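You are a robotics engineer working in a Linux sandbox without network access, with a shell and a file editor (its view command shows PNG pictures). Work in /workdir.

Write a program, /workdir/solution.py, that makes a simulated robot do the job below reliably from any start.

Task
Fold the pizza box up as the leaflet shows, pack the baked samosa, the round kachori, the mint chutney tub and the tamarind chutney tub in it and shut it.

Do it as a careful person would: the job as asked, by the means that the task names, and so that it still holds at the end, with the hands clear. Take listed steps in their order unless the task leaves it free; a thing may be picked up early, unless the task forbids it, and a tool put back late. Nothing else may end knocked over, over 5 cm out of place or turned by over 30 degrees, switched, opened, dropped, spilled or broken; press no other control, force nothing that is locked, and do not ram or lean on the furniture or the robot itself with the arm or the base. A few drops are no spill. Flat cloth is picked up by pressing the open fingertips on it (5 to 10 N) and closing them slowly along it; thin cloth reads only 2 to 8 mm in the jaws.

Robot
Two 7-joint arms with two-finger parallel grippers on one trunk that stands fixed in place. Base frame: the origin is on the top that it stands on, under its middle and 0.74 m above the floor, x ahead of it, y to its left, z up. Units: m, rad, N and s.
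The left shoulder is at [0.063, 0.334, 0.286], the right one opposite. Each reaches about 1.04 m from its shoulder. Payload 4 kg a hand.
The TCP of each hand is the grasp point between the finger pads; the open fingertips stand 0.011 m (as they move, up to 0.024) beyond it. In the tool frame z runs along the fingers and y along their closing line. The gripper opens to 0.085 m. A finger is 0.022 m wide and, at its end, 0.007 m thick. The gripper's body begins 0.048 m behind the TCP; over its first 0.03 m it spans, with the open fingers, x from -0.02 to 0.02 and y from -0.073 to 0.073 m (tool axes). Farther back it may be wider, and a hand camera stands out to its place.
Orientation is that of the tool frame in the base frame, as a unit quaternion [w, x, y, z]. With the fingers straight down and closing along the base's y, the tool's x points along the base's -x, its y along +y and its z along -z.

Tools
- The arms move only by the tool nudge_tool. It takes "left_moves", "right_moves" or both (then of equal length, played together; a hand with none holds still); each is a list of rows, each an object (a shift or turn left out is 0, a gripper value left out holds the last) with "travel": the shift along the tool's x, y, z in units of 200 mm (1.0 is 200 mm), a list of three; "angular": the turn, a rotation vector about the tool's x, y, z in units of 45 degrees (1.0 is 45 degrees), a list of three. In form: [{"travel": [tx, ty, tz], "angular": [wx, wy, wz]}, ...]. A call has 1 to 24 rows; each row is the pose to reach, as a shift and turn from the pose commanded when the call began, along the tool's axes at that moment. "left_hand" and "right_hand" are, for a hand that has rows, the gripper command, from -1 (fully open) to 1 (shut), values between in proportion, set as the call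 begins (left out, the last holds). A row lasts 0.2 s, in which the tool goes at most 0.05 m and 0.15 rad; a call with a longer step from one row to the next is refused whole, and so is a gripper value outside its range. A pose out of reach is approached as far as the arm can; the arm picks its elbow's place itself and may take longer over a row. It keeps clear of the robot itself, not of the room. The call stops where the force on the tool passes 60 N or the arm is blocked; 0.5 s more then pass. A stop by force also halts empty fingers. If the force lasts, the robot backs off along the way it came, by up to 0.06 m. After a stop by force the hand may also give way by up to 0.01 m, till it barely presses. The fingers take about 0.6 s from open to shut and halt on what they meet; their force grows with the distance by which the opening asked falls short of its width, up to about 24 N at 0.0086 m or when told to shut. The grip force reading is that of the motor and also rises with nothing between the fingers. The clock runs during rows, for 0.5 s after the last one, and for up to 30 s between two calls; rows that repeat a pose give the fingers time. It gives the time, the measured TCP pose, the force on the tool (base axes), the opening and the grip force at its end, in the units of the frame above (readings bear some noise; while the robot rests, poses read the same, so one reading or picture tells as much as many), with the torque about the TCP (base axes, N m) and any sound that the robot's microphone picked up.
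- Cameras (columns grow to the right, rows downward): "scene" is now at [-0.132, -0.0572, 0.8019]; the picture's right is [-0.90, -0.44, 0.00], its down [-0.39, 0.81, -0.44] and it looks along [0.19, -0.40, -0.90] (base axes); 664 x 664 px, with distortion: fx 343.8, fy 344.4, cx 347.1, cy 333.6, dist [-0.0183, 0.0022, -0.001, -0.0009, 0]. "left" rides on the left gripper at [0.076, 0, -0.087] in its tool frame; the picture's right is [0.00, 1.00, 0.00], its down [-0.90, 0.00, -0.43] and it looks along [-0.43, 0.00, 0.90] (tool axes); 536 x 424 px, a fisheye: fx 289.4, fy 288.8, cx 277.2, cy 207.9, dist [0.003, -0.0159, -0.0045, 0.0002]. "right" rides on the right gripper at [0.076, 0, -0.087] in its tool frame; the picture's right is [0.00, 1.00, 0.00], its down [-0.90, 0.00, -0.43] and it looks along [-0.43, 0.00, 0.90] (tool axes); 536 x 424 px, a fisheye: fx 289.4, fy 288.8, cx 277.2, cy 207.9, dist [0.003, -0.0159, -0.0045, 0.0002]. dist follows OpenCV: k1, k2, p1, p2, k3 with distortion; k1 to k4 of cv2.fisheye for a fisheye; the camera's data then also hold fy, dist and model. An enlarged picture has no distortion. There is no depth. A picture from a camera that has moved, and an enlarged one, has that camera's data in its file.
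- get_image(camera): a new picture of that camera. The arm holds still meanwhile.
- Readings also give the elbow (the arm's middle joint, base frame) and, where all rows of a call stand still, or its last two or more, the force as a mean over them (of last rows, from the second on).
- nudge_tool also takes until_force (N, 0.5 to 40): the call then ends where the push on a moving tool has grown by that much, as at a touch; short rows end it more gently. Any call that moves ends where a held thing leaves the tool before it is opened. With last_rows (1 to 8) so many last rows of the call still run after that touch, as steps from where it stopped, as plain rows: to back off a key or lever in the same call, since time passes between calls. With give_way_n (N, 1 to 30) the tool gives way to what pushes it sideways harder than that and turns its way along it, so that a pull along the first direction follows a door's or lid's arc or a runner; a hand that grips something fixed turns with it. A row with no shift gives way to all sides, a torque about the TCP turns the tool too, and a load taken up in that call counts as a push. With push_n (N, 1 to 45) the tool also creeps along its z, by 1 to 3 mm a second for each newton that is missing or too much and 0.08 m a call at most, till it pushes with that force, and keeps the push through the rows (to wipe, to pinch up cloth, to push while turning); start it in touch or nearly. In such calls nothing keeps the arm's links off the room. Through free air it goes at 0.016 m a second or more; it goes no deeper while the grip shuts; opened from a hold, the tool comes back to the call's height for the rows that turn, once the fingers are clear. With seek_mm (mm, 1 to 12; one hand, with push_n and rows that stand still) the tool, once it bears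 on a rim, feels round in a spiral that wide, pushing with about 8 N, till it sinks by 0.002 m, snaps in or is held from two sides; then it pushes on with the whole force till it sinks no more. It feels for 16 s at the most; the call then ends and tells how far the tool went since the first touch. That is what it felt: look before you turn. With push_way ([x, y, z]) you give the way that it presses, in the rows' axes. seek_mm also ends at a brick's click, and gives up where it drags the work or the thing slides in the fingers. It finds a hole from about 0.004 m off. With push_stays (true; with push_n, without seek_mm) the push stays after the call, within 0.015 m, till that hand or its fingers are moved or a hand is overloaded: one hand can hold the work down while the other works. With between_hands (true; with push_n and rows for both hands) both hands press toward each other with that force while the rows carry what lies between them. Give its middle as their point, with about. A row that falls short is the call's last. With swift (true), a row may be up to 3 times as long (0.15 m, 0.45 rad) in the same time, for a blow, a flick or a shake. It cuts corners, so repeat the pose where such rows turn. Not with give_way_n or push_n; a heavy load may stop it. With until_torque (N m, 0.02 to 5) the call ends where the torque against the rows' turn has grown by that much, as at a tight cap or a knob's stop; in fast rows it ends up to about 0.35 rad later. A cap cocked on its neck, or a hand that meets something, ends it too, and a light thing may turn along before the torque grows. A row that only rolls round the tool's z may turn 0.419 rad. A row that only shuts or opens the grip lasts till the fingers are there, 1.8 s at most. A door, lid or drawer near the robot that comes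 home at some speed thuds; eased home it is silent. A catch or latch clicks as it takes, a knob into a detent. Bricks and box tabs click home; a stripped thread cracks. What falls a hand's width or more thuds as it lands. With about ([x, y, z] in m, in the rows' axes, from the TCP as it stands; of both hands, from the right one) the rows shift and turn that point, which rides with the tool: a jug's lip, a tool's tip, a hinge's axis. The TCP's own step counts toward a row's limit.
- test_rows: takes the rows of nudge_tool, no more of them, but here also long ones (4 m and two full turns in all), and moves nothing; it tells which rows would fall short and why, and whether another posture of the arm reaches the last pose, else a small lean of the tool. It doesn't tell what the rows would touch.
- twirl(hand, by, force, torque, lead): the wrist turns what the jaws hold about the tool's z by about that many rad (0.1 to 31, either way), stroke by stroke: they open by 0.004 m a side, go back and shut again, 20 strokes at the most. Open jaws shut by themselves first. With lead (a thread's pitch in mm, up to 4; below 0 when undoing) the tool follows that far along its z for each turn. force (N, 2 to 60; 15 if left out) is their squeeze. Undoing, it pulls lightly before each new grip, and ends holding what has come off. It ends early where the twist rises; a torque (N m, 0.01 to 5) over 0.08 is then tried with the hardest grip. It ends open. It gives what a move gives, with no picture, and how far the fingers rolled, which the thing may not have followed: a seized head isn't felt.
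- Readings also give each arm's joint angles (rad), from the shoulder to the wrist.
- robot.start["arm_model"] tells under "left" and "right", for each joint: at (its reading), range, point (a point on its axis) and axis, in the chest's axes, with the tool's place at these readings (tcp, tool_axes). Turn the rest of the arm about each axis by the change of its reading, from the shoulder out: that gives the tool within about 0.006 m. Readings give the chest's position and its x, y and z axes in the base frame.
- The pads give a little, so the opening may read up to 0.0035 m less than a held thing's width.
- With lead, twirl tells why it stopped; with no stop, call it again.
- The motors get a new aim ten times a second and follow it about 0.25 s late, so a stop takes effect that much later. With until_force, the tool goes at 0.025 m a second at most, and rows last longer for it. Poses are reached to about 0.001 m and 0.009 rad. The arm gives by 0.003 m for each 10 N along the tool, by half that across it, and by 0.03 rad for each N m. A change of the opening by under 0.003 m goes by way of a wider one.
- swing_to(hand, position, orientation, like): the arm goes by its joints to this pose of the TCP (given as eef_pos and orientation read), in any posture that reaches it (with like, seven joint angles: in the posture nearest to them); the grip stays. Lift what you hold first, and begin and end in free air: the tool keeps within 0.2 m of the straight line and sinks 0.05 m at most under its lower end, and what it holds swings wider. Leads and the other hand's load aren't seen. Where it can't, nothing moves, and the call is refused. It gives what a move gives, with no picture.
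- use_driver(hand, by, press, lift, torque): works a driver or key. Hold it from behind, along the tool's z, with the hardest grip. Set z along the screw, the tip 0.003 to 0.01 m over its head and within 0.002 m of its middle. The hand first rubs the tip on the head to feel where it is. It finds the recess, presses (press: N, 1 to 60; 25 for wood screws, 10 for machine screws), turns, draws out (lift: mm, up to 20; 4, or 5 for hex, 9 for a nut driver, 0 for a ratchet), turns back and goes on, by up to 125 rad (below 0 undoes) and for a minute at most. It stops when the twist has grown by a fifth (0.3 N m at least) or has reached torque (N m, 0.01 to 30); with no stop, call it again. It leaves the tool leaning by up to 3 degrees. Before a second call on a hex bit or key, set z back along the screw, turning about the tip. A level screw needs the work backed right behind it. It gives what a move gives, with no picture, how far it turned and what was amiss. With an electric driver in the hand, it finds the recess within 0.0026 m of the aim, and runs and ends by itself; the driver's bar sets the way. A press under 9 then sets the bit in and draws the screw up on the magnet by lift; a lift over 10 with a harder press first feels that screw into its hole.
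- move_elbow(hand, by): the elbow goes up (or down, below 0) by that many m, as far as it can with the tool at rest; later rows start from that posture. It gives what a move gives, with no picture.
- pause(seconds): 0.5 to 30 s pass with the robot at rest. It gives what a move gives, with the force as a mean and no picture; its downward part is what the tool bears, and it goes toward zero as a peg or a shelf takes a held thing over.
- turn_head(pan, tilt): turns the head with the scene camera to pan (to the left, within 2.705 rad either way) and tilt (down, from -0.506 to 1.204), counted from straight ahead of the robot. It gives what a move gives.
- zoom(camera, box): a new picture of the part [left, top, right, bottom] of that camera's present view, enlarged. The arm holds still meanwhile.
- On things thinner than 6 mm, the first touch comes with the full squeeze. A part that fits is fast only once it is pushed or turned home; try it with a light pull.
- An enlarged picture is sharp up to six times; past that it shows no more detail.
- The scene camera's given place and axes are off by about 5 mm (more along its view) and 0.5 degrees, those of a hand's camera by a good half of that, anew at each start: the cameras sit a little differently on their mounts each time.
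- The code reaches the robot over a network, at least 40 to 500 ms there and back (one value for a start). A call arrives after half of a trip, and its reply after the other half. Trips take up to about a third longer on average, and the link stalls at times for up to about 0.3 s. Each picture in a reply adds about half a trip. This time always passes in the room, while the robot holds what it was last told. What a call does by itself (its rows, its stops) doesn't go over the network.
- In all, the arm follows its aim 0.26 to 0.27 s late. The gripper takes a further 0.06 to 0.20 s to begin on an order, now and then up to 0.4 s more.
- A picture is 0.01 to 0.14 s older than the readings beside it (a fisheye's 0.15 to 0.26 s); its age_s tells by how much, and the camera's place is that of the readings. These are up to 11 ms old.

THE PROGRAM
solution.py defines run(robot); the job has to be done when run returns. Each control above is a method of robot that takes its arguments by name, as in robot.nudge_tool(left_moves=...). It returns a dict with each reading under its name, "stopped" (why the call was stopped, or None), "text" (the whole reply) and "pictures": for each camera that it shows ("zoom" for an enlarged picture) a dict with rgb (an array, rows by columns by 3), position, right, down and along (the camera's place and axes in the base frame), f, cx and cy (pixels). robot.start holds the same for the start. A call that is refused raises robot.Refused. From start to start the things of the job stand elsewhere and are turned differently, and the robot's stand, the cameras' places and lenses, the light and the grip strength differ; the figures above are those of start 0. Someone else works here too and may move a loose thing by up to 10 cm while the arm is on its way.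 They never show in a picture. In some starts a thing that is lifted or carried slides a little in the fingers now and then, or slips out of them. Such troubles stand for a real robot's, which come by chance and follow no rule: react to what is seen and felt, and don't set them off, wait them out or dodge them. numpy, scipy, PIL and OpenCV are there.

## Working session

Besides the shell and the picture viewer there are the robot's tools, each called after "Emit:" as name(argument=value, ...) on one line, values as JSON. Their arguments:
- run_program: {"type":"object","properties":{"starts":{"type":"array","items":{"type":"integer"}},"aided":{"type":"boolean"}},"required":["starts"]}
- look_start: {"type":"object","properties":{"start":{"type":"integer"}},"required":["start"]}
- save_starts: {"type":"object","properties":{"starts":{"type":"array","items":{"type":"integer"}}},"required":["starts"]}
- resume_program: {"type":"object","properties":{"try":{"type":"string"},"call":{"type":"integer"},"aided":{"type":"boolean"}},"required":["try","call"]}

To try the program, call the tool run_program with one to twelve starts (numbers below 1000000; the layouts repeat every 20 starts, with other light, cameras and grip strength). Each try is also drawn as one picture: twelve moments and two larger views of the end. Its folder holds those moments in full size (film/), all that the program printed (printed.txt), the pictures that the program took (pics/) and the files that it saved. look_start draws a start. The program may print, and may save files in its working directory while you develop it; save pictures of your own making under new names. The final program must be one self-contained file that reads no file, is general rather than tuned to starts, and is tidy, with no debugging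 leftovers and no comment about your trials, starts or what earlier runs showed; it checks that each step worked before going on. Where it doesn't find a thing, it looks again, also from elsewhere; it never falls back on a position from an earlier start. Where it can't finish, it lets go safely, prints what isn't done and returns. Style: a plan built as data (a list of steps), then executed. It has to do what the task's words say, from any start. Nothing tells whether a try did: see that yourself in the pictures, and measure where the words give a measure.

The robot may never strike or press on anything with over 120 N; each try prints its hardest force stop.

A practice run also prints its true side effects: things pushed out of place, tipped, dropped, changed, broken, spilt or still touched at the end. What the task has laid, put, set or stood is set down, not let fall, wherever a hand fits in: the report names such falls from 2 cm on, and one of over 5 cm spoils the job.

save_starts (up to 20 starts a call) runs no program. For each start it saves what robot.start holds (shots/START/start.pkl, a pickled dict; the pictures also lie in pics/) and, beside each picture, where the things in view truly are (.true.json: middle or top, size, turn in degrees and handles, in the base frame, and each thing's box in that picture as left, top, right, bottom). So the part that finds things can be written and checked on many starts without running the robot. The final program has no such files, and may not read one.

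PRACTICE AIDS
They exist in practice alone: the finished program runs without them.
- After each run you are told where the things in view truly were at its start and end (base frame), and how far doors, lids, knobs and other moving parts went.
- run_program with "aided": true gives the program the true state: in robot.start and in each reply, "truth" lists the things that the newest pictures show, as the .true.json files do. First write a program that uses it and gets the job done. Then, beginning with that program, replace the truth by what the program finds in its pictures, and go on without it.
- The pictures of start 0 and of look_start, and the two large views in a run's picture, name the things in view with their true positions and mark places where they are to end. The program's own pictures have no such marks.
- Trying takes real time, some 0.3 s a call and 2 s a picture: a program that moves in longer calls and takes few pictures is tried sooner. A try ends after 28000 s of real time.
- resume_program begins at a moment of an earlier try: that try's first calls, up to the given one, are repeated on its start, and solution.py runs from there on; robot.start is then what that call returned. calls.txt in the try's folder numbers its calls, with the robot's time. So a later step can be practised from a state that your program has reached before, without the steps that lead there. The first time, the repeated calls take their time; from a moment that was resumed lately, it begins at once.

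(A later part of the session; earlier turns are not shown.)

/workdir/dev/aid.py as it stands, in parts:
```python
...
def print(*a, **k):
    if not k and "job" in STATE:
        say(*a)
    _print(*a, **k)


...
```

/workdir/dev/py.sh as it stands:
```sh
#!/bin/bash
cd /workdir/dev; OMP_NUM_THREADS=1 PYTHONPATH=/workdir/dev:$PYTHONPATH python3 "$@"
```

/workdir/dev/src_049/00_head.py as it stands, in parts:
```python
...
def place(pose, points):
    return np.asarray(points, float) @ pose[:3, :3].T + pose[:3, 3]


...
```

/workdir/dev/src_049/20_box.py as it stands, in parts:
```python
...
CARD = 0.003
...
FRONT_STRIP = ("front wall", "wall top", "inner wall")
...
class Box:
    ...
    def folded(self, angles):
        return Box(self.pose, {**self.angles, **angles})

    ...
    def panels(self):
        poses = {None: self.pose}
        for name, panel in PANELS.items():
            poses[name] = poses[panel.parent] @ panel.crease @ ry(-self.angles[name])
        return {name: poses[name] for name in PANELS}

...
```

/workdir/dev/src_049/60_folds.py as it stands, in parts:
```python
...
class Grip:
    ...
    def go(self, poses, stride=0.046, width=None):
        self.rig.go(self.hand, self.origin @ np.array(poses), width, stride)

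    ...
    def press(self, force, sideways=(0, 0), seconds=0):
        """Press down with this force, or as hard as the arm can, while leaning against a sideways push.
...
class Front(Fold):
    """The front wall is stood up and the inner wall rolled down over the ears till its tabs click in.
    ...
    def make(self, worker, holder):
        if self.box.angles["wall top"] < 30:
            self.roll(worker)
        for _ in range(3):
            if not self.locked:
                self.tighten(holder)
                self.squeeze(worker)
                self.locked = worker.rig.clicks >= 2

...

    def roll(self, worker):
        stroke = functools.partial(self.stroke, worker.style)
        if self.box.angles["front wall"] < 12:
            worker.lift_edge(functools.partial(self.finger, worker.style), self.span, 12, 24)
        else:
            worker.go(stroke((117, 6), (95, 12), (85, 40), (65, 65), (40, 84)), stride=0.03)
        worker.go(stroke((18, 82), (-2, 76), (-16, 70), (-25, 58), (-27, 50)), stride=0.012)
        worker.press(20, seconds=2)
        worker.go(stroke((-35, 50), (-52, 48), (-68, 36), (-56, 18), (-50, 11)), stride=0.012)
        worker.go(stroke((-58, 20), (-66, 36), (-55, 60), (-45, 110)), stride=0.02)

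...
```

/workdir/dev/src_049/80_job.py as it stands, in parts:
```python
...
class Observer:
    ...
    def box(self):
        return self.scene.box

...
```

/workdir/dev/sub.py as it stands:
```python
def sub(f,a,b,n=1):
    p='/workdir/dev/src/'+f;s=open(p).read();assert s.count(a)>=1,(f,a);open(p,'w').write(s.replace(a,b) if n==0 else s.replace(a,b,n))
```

```bash
cd /workdir/dev; cat > /tmp/ed.py <<'EOF'
from sub import sub
sub('60_folds.py', """        if self.box.angles["wall top"] < 30:
            self.roll(worker)
        for _ in range(3):
""", """        angles = [self.box.angles[name] for name in FRONT_STRIP]
        if sum(angles) < 85:
            self.stand_up(worker)
            angles = 45, 20, 20
        self.roll(worker, angles)
        for _ in range(3):
""")
sub('60_folds.py', """    def roll(self, worker):
        stroke = functools.partial(self.stroke, worker.style)
""", """    def stand_up(self, worker):
        \"\"\"Bend the strip up by its edge and let it go, so that it rests with the inner wall about upright.\"\"\"
        stroke = functools.partial(self.stroke, worker.style)
""")
sub('60_folds.py', """        worker.go(stroke((18, 82), (-2, 76), (-16, 70), (-25, 58), (-27, 50)), stride=0.012)
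        worker.press(20, seconds=2)
""", """        worker.go(stroke((12, 90), (-20, 92), (-38, 82), (-44, 64)), stride=0.012)
        worker.go(stroke((-35, 90), (-15, 112), (62, 112)), stride=0.025)

    def roll(self, worker, angles):
        \"\"\"Take the inner wall close to its crease, from these angles, press the wall top flat and roll the wall down.\"\"\"
        stroke = functools.partial(self.stroke, worker.style)
        walls = [self.box.folded(dict(zip(FRONT_STRIP, state))).panels()["inner wall"] for state in np.linspace(angles, (90, 30, 20), 4)]
        way = [1000 * place(inv(self.crease) @ wall, (0.02, 0, -CARD / 2))[::2] for wall in walls]
        worker.go(stroke((way[0][0] + 22, 110), way[0] + (22, 0)), stride=0.03)
        worker.go(stroke(*way, (-25, 58), (-27, 50)), stride=0.012)
        worker.press(20, seconds=2)
""")
EOF
PYTHONPATH=. python3 /tmp/ed.py; cd /workdir; dev/x.sh dev/aid.py; cd dev; cat > /tmp/v.py <<'EOF'
from lay import *
f=Front('front wall',{})
for angles in ((45,20,20),(50,45,35),(15,30,66)):
    walls=[f.box.folded(dict(zip(FRONT_STRIP,s))).panels()['inner wall'] for s in np.linspace(angles,(90,30,20),4)]
    print([(1000*place(inv(f.crease)@w,(0.02,0,-CARD/2))[::2]).round() for w in walls])
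EOF
./py.sh /tmp/v.py
grep -n -B7 -A2 "STOP" ../runs/049_start155/log.txt | cut -c1-200 | head -24; grep -B8 "not in the jaws" ../runs/049_start156/log.txt | cut -c1-170; grep -B10 "out of reach" ../runs/049_start154/log.txt | grep -v settle | cut -c1-200 | head -14; grep -A3 "fold back wall\|Setback\|slide to" ../runs/049_start146/story.txt | tail -32 | cut -c1-200
```

```text
[array([42., 62.]), array([23., 71.]), array([ 3., 74.]), array([-18.,  71.])]
[array([20., 62.]), array([ 9., 68.]), array([-4., 71.]), array([-18.,  71.])]
[array([48., 37.]), array([32., 57.]), array([ 9., 69.]), array([-18.,  71.])]
74-98.7 rt4.4 nudge_ r n13  tip [ 6.8 47.5 89.1] F [ 0.4 -1.  -0.2] O [0.6 0.7 0.9] w 0.0 20.8 q [-0.55  0.46  0.71  2.18 -0.37  0.91  0.29] 
75-      settle right [-1.   3.5  3.3] 0.0053
76-100.1 rt3.0 move_e r n0 0.022462436349530372 tip [ 6.8 47.7 89.1] F [ 0.8  0.2 -0.1] O [-0.7 -0.   0.2] w 0.0 20.9 q [-0.71  0.42  0.48  2.17 -0.27  0.87  0.16] 
77-picture 17 right
78-102.2 rt2.7 nudge_ r n5  tip [ 4.8 51.2  5.1] F [ 1.5 -2.6 21.9] O [0.1 0.3 0.4] w 0.0 16.1 q [-0.82  0.64  0.36  2.22 -0.43  0.61  0.31] 
79-104.1 rt4.6 nudge_ r n8  tip [-33.6  31.    5.6] F [-0.9  0.3  1.3] O [-0.3 -0.1  0. ] w 0.0 15.5 q [-0.69  0.65  0.36  2.2  -0.45  0.64  0.18] stopped in row 7 (right hand): the force on the tool 
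80-       stops so far: 1, the hardest at 60 N / stopped in row 7 (right hand): the force on the tool passed its limit at 60 N (the readings are from after the stop); the commanded pose is now the mea
81:## [104s] STOP nudge_tool right stopped in row 7 (right hand): the force on the tool passed its limit at 60 N (the reading
82-## [104s] Setback: the right hand did not arrive: stopped in row 7 (right hand): the force on the tool passed its limit at 60 N (the readings are from after the stop); the commanded pose is now the
83-105.0 rt3.0 nudge_ l n1  tip [ -14.1 -541.1  121.1] F [0.  0.4 0.5] O [-1.1 -1.1  0.4] w 0.061 0.1 q [ 0.57  0.45 -0.4   1.94  0.24  0.8  -0.32] 
## [98s]   set down (0.039,-0.211,0) true [0.038, -0.209, 0.016] 0
## [98s] transfer mint chutney tub (0.295,-0.398,0) to (0.070,-0.120,0)
103.7 rt7.6 nudge_ l n20  tip [-163.5 -248.9  106.5] F [0.1 0.5 0.3] O [0.2 0.2 0.3] w 0.0851 0.0 q [ 1.29  1.12  0.26  0.63 -0.35  1.18  0.47] 
      settle left [-0.6  0.6 -0.2] 0.0029
picture 17 left
105.0 rt1.8 nudge_ l n2  tip [-163.9 -251.4   51.5] F [ 0.1 -0.6  0.8] O [ 0.4  0.7 -0.8] w 0.0851 0.2 q [ 1.3   1.16  0.27  0.72 -0.39  1.05  0.5 ] 
107.3 rt2.7 nudge_ l n8 12 tip [-162.7 -250.6   16.6] F [0.8 0.4 0.5] O [-0.5  0.3 -0.3] w 0.0851 0.0 q [ 1.3   1.2   0.26  0.74 -0.39  0.99  0.52] 
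108.7 rt1.8 nudge_ l n1  tip [-161.9 -248.5    3.5] F [-0.2 -0.2  0.2] O [-0.3 -0.2 -0.5] w 0.0 32.2 q [ 1.3   1.2   0.26  0.74 -0.39  0.99  0.52] 
## [109s] Setback: the mint chutney tub is not in the jaws
picture 59 right
## [600s]   look agree 1.00 cpu 0.3 pics 59 (0.277,-0.456,180) rs=96 rfe=-44 rbe=-41 ls=87 lfe=86 lbe=-45
        TRUE off [-0.3  0.5] -0.7 tilt 0 rs=96 rfe=-43 rbe=-41 ls=88 lfe=80 lbe=-45 bs:7mm tct:6mm
## [600s] fold right front ear worker left ((30, 10), -1) 0.010 holder ((0, 0.03), 60, 15) 0.037 cpu 0.5
606.5 rt10.1 nudge_ r n17  tip [-23.5  60.9 168.7] F [0.3 0.6 0. ] O [ 0.4 -0.4 -1. ] w 0.0 20.1 q [-0.6   0.24  0.25  2.01 -0.22  1.04  0.05] 
610.9 rt7.2 nudge_ r n17  tip [-7.9 22.1 81.2] F [ 0.3  0.1 -0.7] O [ 0.2 -0.2  0.3] w 0.0 19.1 q [-1.07  0.36 -0.22  2.31 -0.3   0.59  2.16] 
picture 60 right
613.9 rt5.2 nudge_ r n7  tip [-4.9 21.6  4.8] F [ 4.4 -2.8 34.9] O [ 0.1 -0.2 -0.6] w 0.0 13.9 q [-1.09  0.61 -0.26  2.38 -0.34  0.28  2.24] 
616.3 rt6.0 nudge_ l n9  tip [128.5 -99.7  98.3] F [ 0.1 -0.4 -0.2] O [ 3.7 -1.9 34.6] w 0.0 19.5 q [ 1.38  0.78  0.15  1.49 -0.84  0.55 -1.08] 
       left hand out of reach, approached as far as the arm can: row 7 (row 7: the arm would meet the robot's body; short by 0.019 m and 0.052 rad)
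## [616s] Setback: the left hand did not arrive: out of reach
617.5 rt3.5 nudge_ l n1  tip [128.5 -99.7 106. ] F [0.3 0.  0.7] O [ 3.3 -1.5 35.3] w 0.0 19.3 q [ 1.39  0.78  0.16  1.48 -0.83  0.56 -1.09] 
       left hand out of reach, approached as far as the arm can: row 1 (row 1: the arm would meet the other arm; short by 0.013 m and 0.0 rad)
        TRUE off [-0.4 -0.6] 0.1 tilt 0 fw=89 wt=86 iw=93 rs=89 rfe=90 rbe=100 ls=90 lfe=90 lbe=97 mct:6mm bs:7mm
[694s] Setback: the hands have no room to fold the back wall
[699s]   look agree 1.00 cpu 0.1 pics 72 (0.531,-0.398,99) fw=90 wt=90 iw=90 f=17 rs=90 rfe=90 rbe=102 ls=90 lfe=90 lbe=97
        TRUE off [-0.7 -0.4] -0.0 tilt 0 fw=89 wt=86 iw=93 rs=89 rfe=90 rbe=100 ls=90 lfe=90 lbe=97 bs:7mm
[699s] schedule cpu 3: 1 legs (0.467,-0.368,119) bw,lw,f | 6 legs (0.271,-0.271,165) rw,bs,rk,mct,tct,l
[699s] slide to (0.467,-0.368,119)
[720s]   look agree 1.00 cpu 0.1 pics 75 (0.465,-0.364,119) fw=90 wt=90 iw=90 f=17 rs=90 rfe=90 rbe=102 ls=90 lfe=90 lbe=97
        TRUE off [-2.  -0.2] -0.6 tilt 0 fw=90 wt=86 iw=93 rs=90 rfe=90 rbe=100 ls=90 lfe=90 lbe=96 bs:7mm
[720s] fold back wall worker right (0, -12, -1, 35) 0.035 holder ((0, -0.01), 330, 37) 0.023 cpu 0.5
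[763s]   look agree 1.00 cpu 0.6 pics 78 (0.465,-0.367,118) fw=90 wt=90 iw=90 bw=32 l=2 f=39 rs=90 rfe=90 rbe=102 ls=90 lfe=90 lbe=96
        TRUE off [-1.3 -0.2] -0.4 tilt 0 fw=90 wt=86 iw=93 bw=30 l=4 f=34 rs=90 rfe=90 rbe=100 ls=90 lfe=90 lbe=96 bs:7mm
[763s] fold left wing worker right (-0.01, 24, 0, 1) 0.031 holder ((0.085, -0.015), 300, 46) 0.036 cpu 0.5
--
[862s] slide to (0.361,-0.378,154)
[882s]   look agree 1.00 cpu 0.1 pics 89 (0.362,-0.377,154) fw=90 wt=90 iw=90 bw=22 f=58 rs=90 rfe=90 rbe=103 ls=90 lfe=90 lbe=96 lw=101
        TRUE off [-0.5 -0.2] 0.6 tilt 0 fw=90 wt=86 iw=93 bw=22 l=2 f=54 rs=90 rfe=90 rbe=100 ls=90 lfe=90 lbe=96 lw=100 bs:7mm
[882s] slide to (0.374,-0.341,161)
[901s]   look agree 1.00 cpu 0.1 pics 92 (0.374,-0.341,161) fw=90 wt=90 iw=90 bw=22 f=55 rs=90 rfe=90 rbe=103 ls=90 lfe=90 lbe=96 lw=100
        TRUE off [-0.8  0.9] -0.1 tilt 0 fw=90 wt=86 iw=93 bw=22 l=2 f=54 rs=90 rfe=90 rbe=100 ls=90 lfe=90 lbe=96 lw=100 bs:7mm
[901s] slide to (0.340,-0.332,153)
[913s]   look agree 1.00 cpu 0.2 pics 95 (0.339,-0.331,153) fw=90 wt=90 iw=90 bw=24 f=58 rs=90 rfe=90 rbe=103 ls=90 lfe=90 lbe=95 lw=101
        TRUE off [-0.8 -0.2] 0.3 tilt 0 fw=90 wt=86 iw=93 bw=22 l=2 f=54 rs=90 rfe=90 rbe=100 ls=90 lfe=90 lbe=96 lw=100 bs:7mm
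[913s] slide to (0.346,-0.324,163)
[927s]   look agree 1.00 cpu 0.1 pics 98 (0.345,-0.325,163) fw=90 wt=90 iw=90 bw=20 l=5 f=57 rs=90 rfe=90 rbe=102 ls=90 lfe=90 lbe=95 lw=95
        TRUE off [-0.5  0.3] 0.3 tilt 0 fw=90 wt=86 iw=93 bw=22 l=2 f=54 rs=90 rfe=90 rbe=100 ls=90 lfe=90 lbe=96 lw=100 bs:7mm
[927s] slide to (0.320,-0.331,161)
[941s]   look agree 1.00 cpu 0.2 pics 101 (0.318,-0.330,161) fw=90 wt=90 iw=90 bw=20 l=6 f=57 rs=90 rfe=90 rbe=102 ls=90 lfe=90 lbe=95 lw=93
        TRUE off [-1.2  0.3] 0.2 tilt 0 fw=90 wt=86 iw=93 bw=23 l=2 f=54 rs=90 rfe=90 rbe=100 ls=90 lfe=90 lbe=96 lw=100 bs:7mm
[941s] slide to (0.271,-0.271,165)
[954s]   look agree 1.00 cpu 0.2 pics 104 (0.269,-0.271,165) fw=90 wt=90 iw=90 bw=21 l=4 f=56 rs=90 rfe=90 rbe=102 ls=90 lfe=90 lbe=95 lw=94
        TRUE off [-0.7 -0.6] -0.4 tilt 0 fw=90 wt=86 iw=93 bw=23 l=2 f=54 rs=90 rfe=90 rbe=100 ls=90 lfe=90 lbe=96 lw=100 bs:7mm
[954s] fold right wing worker right (0.035, -24, 0, -1) 0.023 holder ((0.085, 0), 270, 46) 0.029 cpu 0.6
```

Emit:
run_program(starts=[149,152,153,154,126,128,134,138,160,167,171,179], aided=true)

```text
start 149: the program ran to its end; ended at 1040 s after 529 calls; force stops 0; side effects: none; picture: runs/050_start149/film.png
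truly, at the start (base frame, m): pizza box middle [0.282, -0.629, 0.002], turned -172.0 degrees; baked samosa middle [0.269, -0.36, 0.013], turned 152.0 degrees; pizza box inside top [0.282, -0.631, 0.003], turned -172.0 degrees; round kachori middle [0.176, -0.362, 0.014], turned -123.0 degrees; mint chutney tub middle [0.356, -0.322, 0.016], turned -6.0 degrees; tamarind chutney tub middle [0.225, -0.259, 0.016], turned 66.0 degrees; brown cone lid middle [0.295, 0.015, 0.01], turned 90.0 degrees; pink cone lid middle [0.295, -0.075, 0.01], turned 90.0 degrees; chocolate kulfi cone middle [0.19, -0.03, 0.056], turned 90.0 degrees; pistachio kulfi cone middle [0.19, 0.035, 0.056], turned 90.0 degrees; mango kulfi cone middle [0.19, -0.095, 0.056], turned 90.0 degrees; jamun kulfi cone middle [0.19, 0.1, 0.056], turned 90.0 degrees; rose kulfi cone middle [0.19, -0.16, 0.056], turned 90.0 degrees; cone holder middle [0.19, -0.03, 0.026], turned 90.0 degrees; pizza box left side middle [0.398, -0.612, 0.002], turned to 0.0 degrees (shut 90.0, open 0.0); pizza box left front ear middle [0.38, -0.491, 0.002], turned to -0.0 degrees (shut 90.0, open 0.0)
truly, at the end (base frame, m): pizza box middle [0.354, -0.246, 0.002], turned 174.0 degrees; pizza box inside top [0.354, -0.248, 0.003], turned 174.0 degrees; pizza box wall top middle [0.365, -0.153, 0.053], turned to 87.3 degrees (shut 90.0, open 0.0); pizza box lid middle [0.354, -0.253, 0.049], turned to 93.9 degrees (shut 90.0, open 0.0); pizza box inner wall middle [0.364, -0.157, 0.028], turned to 91.9 degrees (shut 90.0, open 0.0); pizza box front wall middle [0.365, -0.15, 0.027], turned to 89.4 degrees (shut 90.0, open 0.0); pizza box lid flap middle [0.364, -0.162, 0.025], turned to 86.0 degrees (shut 90.0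, open 0.0); pizza box right lid wing middle [0.271, -0.241, 0.029], turned to 100.5 degrees (shut 90.0, open 0.0); pizza box left lid wing middle [0.437, -0.259, 0.029], turned to 100.2 degrees (shut 90.0, open 0.0); rose kulfi cone middle [0.19, -0.16, 0.056], turned 90.0 degrees; pizza box right side middle [0.263, -0.236, 0.027], turned to 89.8 degrees (shut 90.0, open 0.0); pizza box left side middle [0.445, -0.256, 0.027], turned to 91.0 degrees (shut 90.0, open 0.0); pizza box back wall middle [0.344, -0.343, 0.027], turned to 88.2 degrees (shut 90.0, open 0.0); mango kulfi cone middle [0.19, -0.095, 0.056], turned 90.0 degrees; pink cone lid middle [0.295, -0.075, 0.01], turned 90.0 degrees; chocolate kulfi cone middle [0.19, -0.03, 0.056], turned 90.0 degrees
truly, parts that move: pizza box left side turns from 90 (shut) to 0 (open) degrees: 0 at the start, 0 to 161.4 on the way, 91 at the end; pizza box left front ear turns from 90 (shut) to 0 (open) degrees: -0 at the start, -78.9 to 153.7 on the way, 89.6 at the end; pizza box front wall turns from 90 (shut) to 0 (open) degrees: -0 at the start, -0 to 90.9 on the way, 89.4 at the end; pizza box wall top turns from 90 (shut) to 0 (open) degrees: -0 at the start, -0.1 to 98 on the way, 87.3 at the end; pizza box inner wall turns from 90 (shut) to 0 (open) degrees: -0 at the start, -0 to 109 on the way, 91.9 at the end; pizza box back wall turns from 90 (shut) to 0 (open) degrees: -0 at the start, -0.3 to 90.6 on the way, 88.2 at the end; pizza box left back ear turns from 90 (shut) to 0 (open) degrees: 0 at the start, -78.9 to 160.7 on the way, 94.5 at the end; pizza box right side turns from 90 (shut) to 0 (open) degrees: 0 at the start, 0 to 160.5 on the way, 89.8 at the end
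Setback: its edge slipped off the finger
Setback: the right side did not stay folded
The box is folded, packed and shut.

start 152: the program ran to its end; ended at 1274 s after 594 calls; force stops 1, the hardest at 60 N; side effects: none; picture: runs/050_start152/film.png
truly, at the start (base frame, m): pizza box middle [0.186, -0.532, 0.002], turned 171.0 degrees; baked samosa middle [0.211, -0.254, 0.013], turned -60.0 degrees; pizza box inside top [0.186, -0.534, 0.003], turned 171.0 degrees; round kachori middle [0.362, -0.249, 0.014], turned -175.0 degrees; mint chutney tub middle [0.028, -0.135, 0.016], turned -169.0 degrees; tamarind chutney tub middle [0.346, -0.149, 0.016], turned 110.0 degrees; rose kulfi cone middle [0.19, 0.04, 0.056], turned 90.0 degrees; mango kulfi cone middle [0.19, 0.105, 0.056], turned 90.0 degrees; pink cone lid middle [0.295, 0.125, 0.01], turned 90.0 degrees; chocolate kulfi cone middle [0.19, 0.17, 0.056], turned 90.0 degrees; pizza box left side middle [0.302, -0.551, 0.002], turned to 0.0 degrees (shut 90.0, open 0.0); brown cone lid middle [0.295, 0.215, 0.01], turned 90.0 degrees; cone holder middle [0.19, 0.17, 0.026], turned 90.0 degrees; pizza box left front ear middle [0.321, -0.43, 0.002], turned to -0.0 degrees (shut 90.0, open 0.0); pizza box left back ear middle [0.282, -0.671, 0.002], turned to 0.0 degrees (shut 90.0, open 0.0); pistachio kulfi cone middle [0.19, 0.235, 0.056], turned 90.0 degrees
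truly, at the end (base frame, m): pizza box middle [0.363, -0.215, 0.002], turned 170.0 degrees; pizza box inside top [0.363, -0.217, 0.003], turned 170.0 degrees; pizza box wall top middle [0.38, -0.123, 0.053], turned to 84.2 degrees (shut 90.0, open 0.0); pizza box lid middle [0.362, -0.222, 0.049], turned to 94.0 degrees (shut 90.0, open 0.0); pizza box inner wall middle [0.379, -0.127, 0.028], turned to 94.9 degrees (shut 90.0, open 0.0); pizza box front wall middle [0.38, -0.12, 0.027], turned to 89.5 degrees (shut 90.0, open 0.0); pizza box lid flap middle [0.378, -0.131, 0.025], turned to 85.9 degrees (shut 90.0, open 0.0); pizza box right lid wing middle [0.281, -0.205, 0.029], turned to 101.2 degrees (shut 90.0, open 0.0); pizza box left lid wing middle [0.444, -0.234, 0.029], turned to 100.6 degrees (shut 90.0, open 0.0); pizza box right side middle [0.273, -0.199, 0.027], turned to 89.9 degrees (shut 90.0, open 0.0); pizza box back wall middle [0.346, -0.311, 0.027], turned to 88.1 degrees (shut 90.0, open 0.0); pizza box left side middle [0.453, -0.231, 0.027], turned to 89.7 degrees (shut 90.0, open 0.0); rose kulfi cone middle [0.19, 0.04, 0.056], turned 90.0 degrees; mango kulfi cone middle [0.19, 0.105, 0.056], turned 90.0 degrees; pink cone lid middle [0.295, 0.125, 0.01], turned 90.0 degrees; chocolate kulfi cone middle [0.19, 0.17, 0.056], turned 90.0 degrees
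truly, parts that move: pizza box left side turns from 90 (shut) to 0 (open) degrees: 0 at the start, 0 to 161.5 on the way, 89.7 at the end; pizza box left front ear turns from 90 (shut) to 0 (open) degrees: -0 at the start, -78.9 to 157.2 on the way, 89.6 at the end; pizza box left back ear turns from 90 (shut) to 0 (open) degrees: 0 at the start, -78.9 to 162.5 on the way, 93.9 at the end; pizza box inner wall turns from 90 (shut) to 0 (open) degrees: 0 at the start, -1.5 to 109.4 on the way, 94.9 at the end; pizza box wall top turns from 90 (shut) to 0 (open) degrees: -0 at the start, -0 to 98 on the way, 84.2 at the end; pizza box front wall turns from 90 (shut) to 0 (open) degrees: -0 at the start, -0 to 90.6 on the way, 89.5 at the end; pizza box back wall turns from 90 (shut) to 0 (open) degrees: -0 at the start, -0.3 to 90.7 on the way, 88.1 at the end; pizza box left lid wing turns from 90 (shut) to 0 (open) degrees: 0 at the start, 0 to 172 on the way, 100.6 at the end
Setback: the right hand did not arrive: stopped in row 4 (right hand): the force on the tool passed its limit at 60 N (the readings are from after the stop); the commanded pose is now the measured one
Setback: its edge slipped off the finger
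Setback: the right side did not stay folded
Setback: its edge slipped off the finger
Setback: the front wall did not stay folded
The box is folded, packed and shut.

start 153: the program ran to its end; ended at 1136 s after 504 calls; force stops 0; side effects: none; picture: runs/050_start153/film.png
truly, at the start (base frame, m): pizza box middle [0.27, -0.238, 0.002], turned 171.0 degrees; baked samosa middle [0.245, -0.006, 0.013], turned -109.0 degrees; pizza box inside top [0.269, -0.24, 0.003], turned 171.0 degrees; round kachori middle [0.119, 0.114, 0.014], turned -120.0 degrees; mint chutney tub middle [0.227, 0.092, 0.016], turned 62.0 degrees; tamarind chutney tub middle [0.164, 0.242, 0.016], turned -52.0 degrees; pizza box left side middle [0.385, -0.257, 0.002], turned to -0.0 degrees (shut 90.0, open 0.0); pizza box left back ear middle [0.366, -0.377, 0.002], turned to 0.0 degrees (shut 90.0, open 0.0); pizza box left front ear middle [0.404, -0.136, 0.002], turned to -0.0 degrees (shut 90.0, open 0.0); pizza box back wall middle [0.25, -0.359, 0.002], turned to -0.0 degrees (shut 90.0, open 0.0); pizza box front wall middle [0.289, -0.118, 0.002], turned to -0.0 degrees (shut 90.0, open 0.0); pizza box left lid wing middle [0.337, -0.495, 0.002], turned to 0.0 degrees (shut 90.0, open 0.0); pizza box inner wall middle [0.298, -0.061, 0.002], turned to -0.0 degrees (shut 90.0, open 0.0); pizza box wall top middle [0.293, -0.089, 0.002], turned to -0.0 degrees (shut 90.0, open 0.0); rose kulfi cone middle [0.19, 0.34, 0.056], turned 90.0 degrees; pizza box lid middle [0.232, -0.475, 0.002], turned to 0.0 degrees (shut 90.0, open 0.0)
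truly, at the end (base frame, m): pizza box middle [0.357, -0.161, 0.002], turned -179.0 degrees; pizza box inside top [0.357, -0.163, 0.003], turned -179.0 degrees; pizza box wall top middle [0.356, -0.067, 0.053], turned to 84.4 degrees (shut 90.0, open 0.0); pizza box lid middle [0.357, -0.168, 0.049], turned to 94.2 degrees (shut 90.0, open 0.0); pizza box inner wall middle [0.356, -0.071, 0.028], turned to 94.8 degrees (shut 90.0, open 0.0); pizza box front wall middle [0.356, -0.064, 0.027], turned to 89.5 degrees (shut 90.0, open 0.0); pizza box lid flap middle [0.356, -0.076, 0.025], turned to 85.6 degrees (shut 90.0, open 0.0); pizza box back wall middle [0.358, -0.258, 0.027], turned to 87.8 degrees (shut 90.0, open 0.0); pizza box left lid wing middle [0.441, -0.164, 0.029], turned to 100.3 degrees (shut 90.0, open 0.0); pizza box left side middle [0.449, -0.16, 0.027], turned to 89.7 degrees (shut 90.0, open 0.0); pizza box right side middle [0.266, -0.162, 0.027], turned to 89.9 degrees (shut 90.0, open 0.0)
truly, parts that move: pizza box left side turns from 90 (shut) to 0 (open) degrees: -0 at the start, -0 to 161.3 on the way, 89.7 at the end; pizza box left back ear turns from 90 (shut) to 0 (open) degrees: 0 at the start, -78.9 to 160.8 on the way, 91.7 at the end; pizza box left front ear turns from 90 (shut) to 0 (open) degrees: -0 at the start, -78.9 to 154 on the way, 89.6 at the end; pizza box back wall turns from 90 (shut) to 0 (open) degrees: -0 at the start, -0.3 to 90.6 on the way, 87.8 at the end; pizza box front wall turns from 90 (shut) to 0 (open) degrees: -0 at the start, -0 to 90.7 on the way, 89.5 at the end; pizza box left lid wing turns from 90 (shut) to 0 (open) degrees: 0 at the start, 0 to 172 on the way, 100.3 at the end; pizza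 box inner wall turns from 90 (shut) to 0 (open) degrees: -0 at the start, -0.8 to 109.3 on the way, 94.8 at the end; pizza box wall top turns from 90 (shut) to 0 (open) degrees: -0 at the start, -0.7 to 98.1 on the way, 84.4 at the end
Setback: its edge slipped off the finger
Setback: the front wall did not stay folded
The box is folded, packed and shut.

start 154: the program ran to its end; ended at 1474 s after 640 calls; force stops 0; side effects: none; picture: runs/050_start154/film.png
truly, at the start (base frame, m): pizza box middle [0.156, -0.715, 0.002], turned -174.0 degrees; baked samosa middle [0.256, -0.463, 0.013], turned -115.0 degrees; pizza box inside top [0.156, -0.717, 0.003], turned -174.0 degrees; round kachori middle [0.218, -0.264, 0.014], turned 96.0 degrees; mint chutney tub middle [0.351, -0.612, 0.016], turned 50.0 degrees; tamarind chutney tub middle [0.348, -0.452, 0.016], turned -151.0 degrees; brown cone lid middle [0.295, 0.015, 0.01], turned 90.0 degrees; pink cone lid middle [0.295, -0.075, 0.01], turned 90.0 degrees; chocolate kulfi cone middle [0.19, -0.03, 0.056], turned 90.0 degrees; pistachio kulfi cone middle [0.19, 0.035, 0.056], turned 90.0 degrees; mango kulfi cone middle [0.19, -0.095, 0.056], turned 90.0 degrees; jamun kulfi cone middle [0.19, 0.1, 0.056], turned 90.0 degrees; cone holder middle [0.19, -0.03, 0.026], turned 90.0 degrees; rose kulfi cone middle [0.19, -0.16, 0.056], turned 90.0 degrees; pizza box left front ear middle [0.261, -0.582, 0.002], turned to -0.0 degrees (shut 90.0, open 0.0); pizza box left side middle [0.273, -0.704, 0.002], turned to 0.0 degrees (shut 90.0, open 0.0)
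truly, at the end (base frame, m): pizza box middle [0.343, -0.24, 0.002], turned 171.0 degrees; baked samosa middle [0.073, 0.149, 0.013], turned -47.0 degrees; pizza box inside top [0.343, -0.241, 0.003], turned 171.0 degrees; round kachori middle [0.071, -0.121, 0.014], turned 125.0 degrees; mint chutney tub middle [0.07, -0.718, 0.016], turned 49.0 degrees; tamarind chutney tub middle [0.073, -0.209, 0.016], turned 165.0 degrees; pizza box left lid wing middle [0.393, -0.468, 0.083], turned to 101.5 degrees (shut 90.0, open 0.0); pizza box lid flap middle [0.298, -0.543, 0.129], turned to 54.8 degrees (shut 90.0, open 0.0); pizza box lid middle [0.31, -0.462, 0.064], turned to 7.2 degrees (shut 90.0, open 0.0); pizza box right lid wing middle [0.204, -0.449, 0.066], turned to 0.1 degrees (shut 90.0, open 0.0); pizza box right back ear middle [0.268, -0.318, 0.027], turned to 99.2 degrees (shut 90.0, open 0.0); pizza box left back ear middle [0.392, -0.339, 0.027], turned to 93.9 degrees (shut 90.0, open 0.0); pizza box back wall middle [0.325, -0.359, 0.011], turned to 21.4 degrees (shut 90.0, open 0.0); pizza box right side middle [0.253, -0.226, 0.027], turned to 90.0 degrees (shut 90.0, open 0.0); pizza box left side middle [0.434, -0.253, 0.027], turned to 89.6 degrees (shut 90.0, open 0.0); pizza box wall top middle [0.357, -0.147, 0.053], turned to 80.4 degrees (shut 90.0, open 0.0)
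truly, parts that move: pizza box left front ear turns from 90 (shut) to 0 (open) degrees: -0 at the start, -78.9 to 157.5 on the way, 89.6 at the end; pizza box left side turns from 90 (shut) to 0 (open) degrees: 0 at the start, 0 to 161.4 on the way, 89.6 at the end; pizza box inner wall turns from 90 (shut) to 0 (open) degrees: 0 at the start, 0 to 109 on the way, 98.7 at the end; pizza box wall top turns from 90 (shut) to 0 (open) degrees: 0 at the start, -0.1 to 98.1 on the way, 80.4 at the end; pizza box front wall turns from 90 (shut) to 0 (open) degrees: -0 at the start, -0 to 90.5 on the way, 89.5 at the end; pizza box left back ear turns from 90 (shut) to 0 (open) degrees: 0 at the start, -78.9 to 160.1 on the way, 93.9 at the end; pizza box back wall turns from 90 (shut) to 0 (open) degrees: -0 at the start, -0.1 to 87.8 on the way, 21.4 at the end; pizza box left lid wing turns from 90 (shut) to 0 (open) degrees: 0 at the start, 0 to 172 on the way, 101.5 at the end
Setback: its edge slipped off the finger
Setback: the right side did not stay folded
Setback: its edge slipped off the finger
Setback: the right side did not stay folded
Setback: the baked samosa is not in the jaws
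Setback: the right hand did not arrive: stopped in row 3 (right hand): the held thing left the tool; the commanded pose is now the measured one
Setback: its edge slipped off the finger
Setback: the right side did not stay folded
Setback: its edge slipped off the finger
Setback: the right side did not stay folded
Setback: the hands have no room to fold the front wall
Setback: the panel's edge was not felt
Setback: the right wing did not stay folded

start 126: the program ran to its end; ended at 1201 s after 583 calls; force stops 0; side effects: none; picture: runs/050_start126/film.png
truly, at the start (base frame, m): pizza box middle [0.229, -0.205, 0.002], turned 40.0 degrees; baked samosa middle [0.391, -0.587, 0.013], turned 84.0 degrees; pizza box inside top [0.227, -0.204, 0.003], turned 40.0 degrees; round kachori middle [0.312, -0.436, 0.014], turned -15.0 degrees; mint chutney tub middle [0.189, -0.515, 0.016], turned 85.0 degrees; tamarind chutney tub middle [0.439, -0.362, 0.016], turned 166.0 degrees; box leaflet middle [0.391, -0.011, 0.133], turned -50.0 degrees; rose kulfi cone middle [0.53, -0.587, 0.056], turned -45.0 degrees; mango kulfi cone middle [0.576, -0.633, 0.056], turned -45.0 degrees; chocolate kulfi cone middle [0.622, -0.679, 0.056], turned -45.0 degrees; pink cone lid middle [0.516, -0.721, 0.01], turned -45.0 degrees; pizza box right side middle [0.318, -0.129, 0.002], turned to 0.0 degrees (shut 90.0, open 0.0); pizza box right front ear middle [0.397, -0.223, 0.002], turned to -0.0 degrees (shut 90.0, open 0.0); cone holder middle [0.622, -0.679, 0.026], turned -45.0 degrees; pistachio kulfi cone middle [0.668, -0.725, 0.056], turned -45.0 degrees; brown cone lid middle [0.58, -0.785, 0.01], turned -45.0 degrees
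truly, at the end (base frame, m): pizza box inside top [0.279, -0.278, 0.003], turned -177.0 degrees; pizza box wall top middle [0.274, -0.183, 0.053], turned to 86.0 degrees (shut 90.0, open 0.0); pizza box lid middle [0.28, -0.283, 0.049], turned to 94.1 degrees (shut 90.0, open 0.0); pizza box inner wall middle [0.275, -0.187, 0.028], turned to 93.2 degrees (shut 90.0, open 0.0); pizza box front wall middle [0.274, -0.18, 0.027], turned to 89.5 degrees (shut 90.0, open 0.0); pizza box lid flap middle [0.275, -0.191, 0.025], turned to 85.7 degrees (shut 90.0, open 0.0); pizza box right lid wing middle [0.196, -0.285, 0.029], turned to 100.8 degrees (shut 90.0, open 0.0); pizza box left lid wing middle [0.362, -0.276, 0.029], turned to 101.0 degrees (shut 90.0, open 0.0); pizza box back wall middle [0.284, -0.374, 0.027], turned to 87.9 degrees (shut 90.0, open 0.0); pizza box right side middle [0.188, -0.281, 0.027], turned to 89.9 degrees (shut 90.0, open 0.0); pizza box left side middle [0.371, -0.272, 0.027], turned to 89.6 degrees (shut 90.0, open 0.0); box leaflet middle [0.391, -0.011, 0.133], turned -50.0 degrees; rose kulfi cone middle [0.53, -0.587, 0.056], turned -45.0 degrees; mango kulfi cone middle [0.576, -0.633, 0.056], turned -45.0 degrees
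truly, parts that move: pizza box right side turns from 90 (shut) to 0 (open) degrees: 0 at the start, 0 to 161.4 on the way, 89.9 at the end; pizza box right front ear turns from 90 (shut) to 0 (open) degrees: -0 at the start, -78.9 to 161.2 on the way, 89.6 at the end; pizza box right back ear turns from 90 (shut) to 0 (open) degrees: 0 at the start, -78.9 to 172 on the way, 92.7 at the end; pizza box right lid wing turns from 90 (shut) to 0 (open) degrees: 0 at the start, 0 to 172 on the way, 100.8 at the end; pizza box inner wall turns from 90 (shut) to 0 (open) degrees: 0 at the start, 0 to 108.9 on the way, 93.2 at the end; pizza box wall top turns from 90 (shut) to 0 (open) degrees: -0 at the start, -0 to 98 on the way, 86 at the end; pizza box front wall turns from 90 (shut) to 0 (open) degrees: -0 at the start, -0 to 90.5 on the way, 89.5 at the end; pizza box left front ear turns from 90 (shut) to 0 (open) degrees: -0 at the start, -78.9 to 157.6 on the way, 89.6 at the end
Setback: the right hand did not arrive: stopped in row 14 (right hand): the held thing left the tool; the commanded pose is now the measured one
Setback: the right hand did not arrive: stopped in row 9 (right hand): the held thing left the tool; the commanded pose is now the measured one
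The box is folded, packed and shut.

start 128: the program ran to its end; ended at 1089 s after 471 calls; force stops 0; side effects: none; picture: runs/050_start128/film.png
truly, at the start (base frame, m): pizza box middle [0.244, -0.487, 0.002], turned -162.0 degrees; baked samosa middle [0.236, -0.061, 0.013], turned 86.0 degrees; pizza box inside top [0.245, -0.488, 0.003], turned -162.0 degrees; round kachori middle [0.121, -0.23, 0.014], turned 93.0 degrees; mint chutney tub middle [0.336, -0.199, 0.016], turned 100.0 degrees; tamarind chutney tub middle [0.115, -0.156, 0.016], turned 0.0 degrees; pizza box left side middle [0.356, -0.451, 0.002], turned to 0.0 degrees (shut 90.0, open 0.0); rose kulfi cone middle [0.19, 0.04, 0.056], turned 90.0 degrees; pizza box left back ear middle [0.393, -0.567, 0.002], turned to 0.0 degrees (shut 90.0, open 0.0); mango kulfi cone middle [0.19, 0.105, 0.056], turned 90.0 degrees; pink cone lid middle [0.295, 0.125, 0.01], turned 90.0 degrees; pizza box left front ear middle [0.318, -0.334, 0.002], turned to -0.0 degrees (shut 90.0, open 0.0); chocolate kulfi cone middle [0.19, 0.17, 0.056], turned 90.0 degrees; pizza box back wall middle [0.281, -0.603, 0.002], turned to -0.0 degrees (shut 90.0, open 0.0); pizza box left lid wing middle [0.42, -0.685, 0.002], turned to 0.0 degrees (shut 90.0, open 0.0); brown cone lid middle [0.295, 0.215, 0.01], turned 90.0 degrees
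truly, at the end (base frame, m): pizza box inside top [0.361, -0.246, 0.003], turned 177.0 degrees; pizza box lid middle [0.361, -0.251, 0.049], turned to 94.0 degrees (shut 90.0, open 0.0); pizza box wall top middle [0.367, -0.151, 0.053], turned to 86.7 degrees (shut 90.0, open 0.0); pizza box back wall middle [0.355, -0.342, 0.027], turned to 88.1 degrees (shut 90.0, open 0.0); pizza box left lid wing middle [0.444, -0.253, 0.029], turned to 100.9 degrees (shut 90.0, open 0.0); pizza box right lid wing middle [0.278, -0.243, 0.029], turned to 101.6 degrees (shut 90.0, open 0.0); pizza box inner wall middle [0.367, -0.155, 0.028], turned to 92.5 degrees (shut 90.0, open 0.0); pizza box lid flap middle [0.367, -0.159, 0.025], turned to 85.9 degrees (shut 90.0, open 0.0); pizza box left side middle [0.453, -0.25, 0.027], turned to 89.8 degrees (shut 90.0, open 0.0); pizza box right side middle [0.27, -0.239, 0.027], turned to 89.7 degrees (shut 90.0, open 0.0); pizza box front wall middle [0.367, -0.148, 0.027], turned to 89.4 degrees (shut 90.0, open 0.0); rose kulfi cone middle [0.19, 0.04, 0.056], turned 90.0 degrees; mango kulfi cone middle [0.19, 0.105, 0.056], turned 90.0 degrees
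truly, parts that move: pizza box left side turns from 90 (shut) to 0 (open) degrees: 0 at the start, 0 to 154.8 on the way, 89.8 at the end; pizza box left back ear turns from 90 (shut) to 0 (open) degrees: 0 at the start, -59.1 to 162.3 on the way, 93.8 at the end; pizza box left front ear turns from 90 (shut) to 0 (open) degrees: -0 at the start, -52.4 to 158.6 on the way, 89.6 at the end; pizza box back wall turns from 90 (shut) to 0 (open) degrees: -0 at the start, -0.2 to 90.7 on the way, 88.1 at the end; pizza box left lid wing turns from 90 (shut) to 0 (open) degrees: 0 at the start, 0 to 172 on the way, 100.9 at the end; pizza box front wall turns from 90 (shut) to 0 (open) degrees: -0 at the start, -0 to 90.7 on the way, 89.4 at the end; pizza box wall top turns from 90 (shut) to 0 (open) degrees: -0 at the start, -0 to 97.9 on the way, 86.7 at the end; pizza box inner wall turns from 90 (shut) to 0 (open) degrees: 0 at the start, 0 to 109.4 on the way, 92.5 at the end
Setback: the left hand did not arrive: out of reach
The box is folded, packed and shut.

start 134: the program ran to its end; ended at 958 s after 487 calls; force stops 0; side effects: none; picture: runs/050_start134/film.png
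truly, at the start (base frame, m): pizza box middle [0.156, -0.715, 0.002], turned -174.0 degrees; baked samosa middle [0.256, -0.463, 0.013], turned -115.0 degrees; pizza box inside top [0.156, -0.717, 0.003], turned -174.0 degrees; round kachori middle [0.218, -0.264, 0.014], turned 96.0 degrees; mint chutney tub middle [0.351, -0.612, 0.016], turned 50.0 degrees; tamarind chutney tub middle [0.348, -0.452, 0.016], turned -151.0 degrees; brown cone lid middle [0.295, 0.015, 0.01], turned 90.0 degrees; chocolate kulfi cone middle [0.19, -0.03, 0.056], turned 90.0 degrees; pistachio kulfi cone middle [0.19, 0.035, 0.056], turned 90.0 degrees; pink cone lid middle [0.295, -0.075, 0.01], turned 90.0 degrees; mango kulfi cone middle [0.19, -0.095, 0.056], turned 90.0 degrees; jamun kulfi cone middle [0.19, 0.1, 0.056], turned 90.0 degrees; rose kulfi cone middle [0.19, -0.16, 0.056], turned 90.0 degrees; cone holder middle [0.19, -0.03, 0.026], turned 90.0 degrees; pizza box left front ear middle [0.261, -0.582, 0.002], turned to -0.0 degrees (shut 90.0, open 0.0); freezer stand middle [0.22, 0.276, 0.036], turned 90.0 degrees
truly, at the end (base frame, m): pizza box middle [0.349, -0.282, 0.002], turned 160.0 degrees; pizza box inside top [0.348, -0.284, 0.003], turned 160.0 degrees; pizza box wall top middle [0.381, -0.194, 0.053], turned to 87.5 degrees (shut 90.0, open 0.0); pizza box lid middle [0.347, -0.288, 0.049], turned to 94.1 degrees (shut 90.0, open 0.0); pizza box inner wall middle [0.38, -0.198, 0.028], turned to 91.7 degrees (shut 90.0, open 0.0); pizza box front wall middle [0.382, -0.191, 0.027], turned to 89.4 degrees (shut 90.0, open 0.0); pizza box lid flap middle [0.378, -0.202, 0.025], turned to 85.7 degrees (shut 90.0, open 0.0); pizza box right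 lid wing middle [0.269, -0.257, 0.029], turned to 100.5 degrees (shut 90.0, open 0.0); pizza box left lid wing middle [0.426, -0.314, 0.029], turned to 100.6 degrees (shut 90.0, open 0.0); pizza box right side middle [0.263, -0.251, 0.027], turned to 89.7 degrees (shut 90.0, open 0.0); pizza box back wall middle [0.316, -0.374, 0.027], turned to 88.0 degrees (shut 90.0, open 0.0); pizza box left side middle [0.435, -0.313, 0.027], turned to 89.8 degrees (shut 90.0, open 0.0); rose kulfi cone middle [0.19, -0.16, 0.056], turned 90.0 degrees; mango kulfi cone middle [0.19, -0.095, 0.056], turned 90.0 degrees; pink cone lid middle [0.295, -0.075, 0.01], turned 90.0 degrees; chocolate kulfi cone middle [0.19, -0.03, 0.056], turned 90.0 degrees
truly, parts that move: pizza box left front ear turns from 90 (shut) to 0 (open) degrees: -0 at the start, -78.9 to 157.4 on the way, 89.6 at the end; pizza box left side turns from 90 (shut) to 0 (open) degrees: 0 at the start, 0 to 161.2 on the way, 89.8 at the end; pizza box inner wall turns from 90 (shut) to 0 (open) degrees: 0 at the start, 0 to 109.4 on the way, 91.7 at the end; pizza box wall top turns from 90 (shut) to 0 (open) degrees: 0 at the start, 0 to 97.8 on the way, 87.5 at the end; pizza box front wall turns from 90 (shut) to 0 (open) degrees: -0 at the start, -0 to 90.7 on the way, 89.4 at the end; pizza box left back ear turns from 90 (shut) to 0 (open) degrees: 0 at the start, -78.9 to 161.2 on the way, 92.9 at the end; pizza box back wall turns from 90 (shut) to 0 (open) degrees: -0 at the start, -0 to 90.6 on the way, 88 at the end; pizza box left lid wing turns from 90 (shut) to 0 (open) degrees: 0 at the start, 0 to 172 on the way, 100.6 at the end
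The box is folded, packed and shut.

start 138: the program ran to its end; ended at 1332 s after 615 calls; force stops 0; side effects: none; picture: runs/050_start138/film.png
truly, at the start (base frame, m): pizza box middle [0.167, 0.166, 0.002], turned 0.0 degrees; baked samosa middle [0.147, -0.156, 0.013], turned -70.0 degrees; pizza box inside top [0.167, 0.168, 0.003], turned 0.0 degrees; round kachori middle [0.243, -0.298, 0.014], turned 97.0 degrees; mint chutney tub middle [0.029, -0.189, 0.016], turned 150.0 degrees; tamarind chutney tub middle [0.145, -0.268, 0.016], turned -35.0 degrees; pizza box right front ear middle [0.283, 0.043, 0.002], turned to -0.0 degrees (shut 90.0, open 0.0); mango kulfi cone middle [0.16, -0.455, 0.056], turned -90.0 degrees; chocolate kulfi cone middle [0.16, -0.52, 0.056], turned -90.0 degrees; rose kulfi cone middle [0.16, -0.39, 0.056], turned -90.0 degrees; pizza box right side middle [0.284, 0.166, 0.002], turned to 0.0 degrees (shut 90.0, open 0.0); box leaflet middle [0.446, 0.278, 0.133], turned -100.0 degrees; pistachio kulfi cone middle [0.16, -0.585, 0.056], turned -90.0 degrees; pizza box wall top middle [0.166, 0.015, 0.002], turned to -0.0 degrees (shut 90.0, open 0.0); pizza box front wall middle [0.166, 0.044, 0.002], turned to -0.0 degrees (shut 90.0, open 0.0); pizza box inner wall middle [0.165, -0.013, 0.002], turned to 0.0 degrees (shut 90.0, open 0.0)
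truly, at the end (base frame, m): pizza box inside top [0.473, -0.19, 0.003], turned 170.0 degrees; pizza box wall top middle [0.489, -0.096, 0.053], turned to 85.8 degrees (shut 90.0, open 0.0); pizza box lid middle [0.472, -0.195, 0.049], turned to 94.4 degrees (shut 90.0, open 0.0); pizza box inner wall middle [0.489, -0.1, 0.028], turned to 93.3 degrees (shut 90.0, open 0.0); pizza box front wall middle [0.49, -0.093, 0.027], turned to 89.5 degrees (shut 90.0, open 0.0); pizza box lid flap middle [0.488, -0.104, 0.025], turned to 85.4 degrees (shut 90.0, open 0.0); pizza box left lid wing middle [0.555, -0.207, 0.029], turned to 100.2 degrees (shut 90.0, open 0.0); pizza box back wall middle [0.456, -0.284, 0.027], turned to 87.7 degrees (shut 90.0, open 0.0); pizza box right side middle [0.383, -0.172, 0.027], turned to 89.9 degrees (shut 90.0, open 0.0); pizza box left side middle [0.563, -0.204, 0.027], turned to 89.9 degrees (shut 90.0, open 0.0); rose kulfi cone middle [0.16, -0.39, 0.056], turned -90.0 degrees; mango kulfi cone middle [0.16, -0.455, 0.056], turned -90.0 degrees; chocolate kulfi cone middle [0.16, -0.52, 0.056], turned -90.0 degrees; box leaflet middle [0.446, 0.278, 0.133], turned -100.0 degrees
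truly, parts that move: pizza box right front ear turns from 90 (shut) to 0 (open) degrees: -0 at the start, -75.3 to 161.3 on the way, 89.6 at the end; pizza box right side turns from 90 (shut) to 0 (open) degrees: 0 at the start, 0 to 161.2 on the way, 89.9 at the end; pizza box wall top turns from 90 (shut) to 0 (open) degrees: -0 at the start, -0 to 98.1 on the way, 85.8 at the end; pizza box front wall turns from 90 (shut) to 0 (open) degrees: -0 at the start, -0 to 90.7 on the way, 89.5 at the end; pizza box inner wall turns from 90 (shut) to 0 (open) degrees: 0 at the start, 0 to 109.2 on the way, 93.3 at the end; pizza box right back ear turns from 90 (shut) to 0 (open) degrees: 0 at the start, -78.9 to 167.2 on the way, 89.5 at the end; pizza box back wall turns from 90 (shut) to 0 (open) degrees: -0 at the start, -0 to 90.7 on the way, 87.7 at the end; pizza box left side turns from 90 (shut) to 0 (open) degrees: 0 at the start, 0 to 160 on the way, 89.9 at the end
Setback: its edge slipped off the finger
Setback: the left wing did not stay folded
Setback: the hands have no room to fold the right wing
The box is folded, packed and shut.

start 160: the program ran to its end; ended at 1373 s after 623 calls; force stops 0; side effects: none; picture: runs/050_start160/film.png
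truly, at the start (base frame, m): pizza box middle [0.184, -0.682, 0.002], turned -174.0 degrees; baked samosa middle [0.186, -0.438, 0.013], turned 79.0 degrees; pizza box inside top [0.184, -0.684, 0.003], turned -174.0 degrees; round kachori middle [0.326, -0.357, 0.014], turned 140.0 degrees; mint chutney tub middle [0.261, -0.263, 0.016], turned -21.0 degrees; tamarind chutney tub middle [0.237, -0.346, 0.016], turned 64.0 degrees; pizza box left front ear middle [0.288, -0.549, 0.002], turned to -0.0 degrees (shut 90.0, open 0.0); pink cone lid middle [0.295, -0.075, 0.01], turned 90.0 degrees; brown cone lid middle [0.295, 0.015, 0.01], turned 90.0 degrees; pizza box left side middle [0.301, -0.671, 0.002], turned to 0.0 degrees (shut 90.0, open 0.0); pizza box inner wall middle [0.166, -0.504, 0.002], turned to 0.0 degrees (shut 90.0, open 0.0); pizza box wall top middle [0.169, -0.532, 0.002], turned to -0.0 degrees (shut 90.0, open 0.0); pizza box front wall middle [0.172, -0.561, 0.002], turned to -0.0 degrees (shut 90.0, open 0.0); mango kulfi cone middle [0.19, -0.095, 0.056], turned 90.0 degrees; chocolate kulfi cone middle [0.19, -0.03, 0.056], turned 90.0 degrees; rose kulfi cone middle [0.19, -0.16, 0.056], turned 90.0 degrees
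truly, at the end (base frame, m): pizza box middle [0.327, -0.283, 0.002], turned 162.0 degrees; pizza box inside top [0.326, -0.285, 0.003], turned 162.0 degrees; pizza box wall top middle [0.355, -0.194, 0.053], turned to 81.1 degrees (shut 90.0, open 0.0); pizza box lid middle [0.324, -0.29, 0.049], turned to 94.3 degrees (shut 90.0, open 0.0); pizza box inner wall middle [0.354, -0.198, 0.028], turned to 98.0 degrees (shut 90.0, open 0.0); pizza box front wall middle [0.356, -0.191, 0.027], turned to 89.5 degrees (shut 90.0, open 0.0); pizza box lid flap middle [0.352, -0.202, 0.025], turned to 85.6 degrees (shut 90.0, open 0.0); rose kulfi cone middle [0.189, -0.16, 0.056], turned 89.0 degrees; pizza box right lid wing middle [0.246, -0.262, 0.029], turned to 100.8 degrees (shut 90.0, open 0.0); pizza box back wall middle [0.297, -0.376, 0.027], turned to 87.8 degrees (shut 90.0, open 0.0); pizza box left lid wing middle [0.405, -0.313, 0.029], turned to 101.0 degrees (shut 90.0, open 0.0); pizza box right side middle [0.239, -0.255, 0.027], turned to 89.7 degrees (shut 90.0, open 0.0); pizza box left side middle [0.414, -0.311, 0.027], turned to 90.5 degrees (shut 90.0, open 0.0); mango kulfi cone middle [0.19, -0.095, 0.056], turned 90.0 degrees; pink cone lid middle [0.295, -0.075, 0.01], turned 90.0 degrees; chocolate kulfi cone middle [0.19, -0.03, 0.056], turned 90.0 degrees
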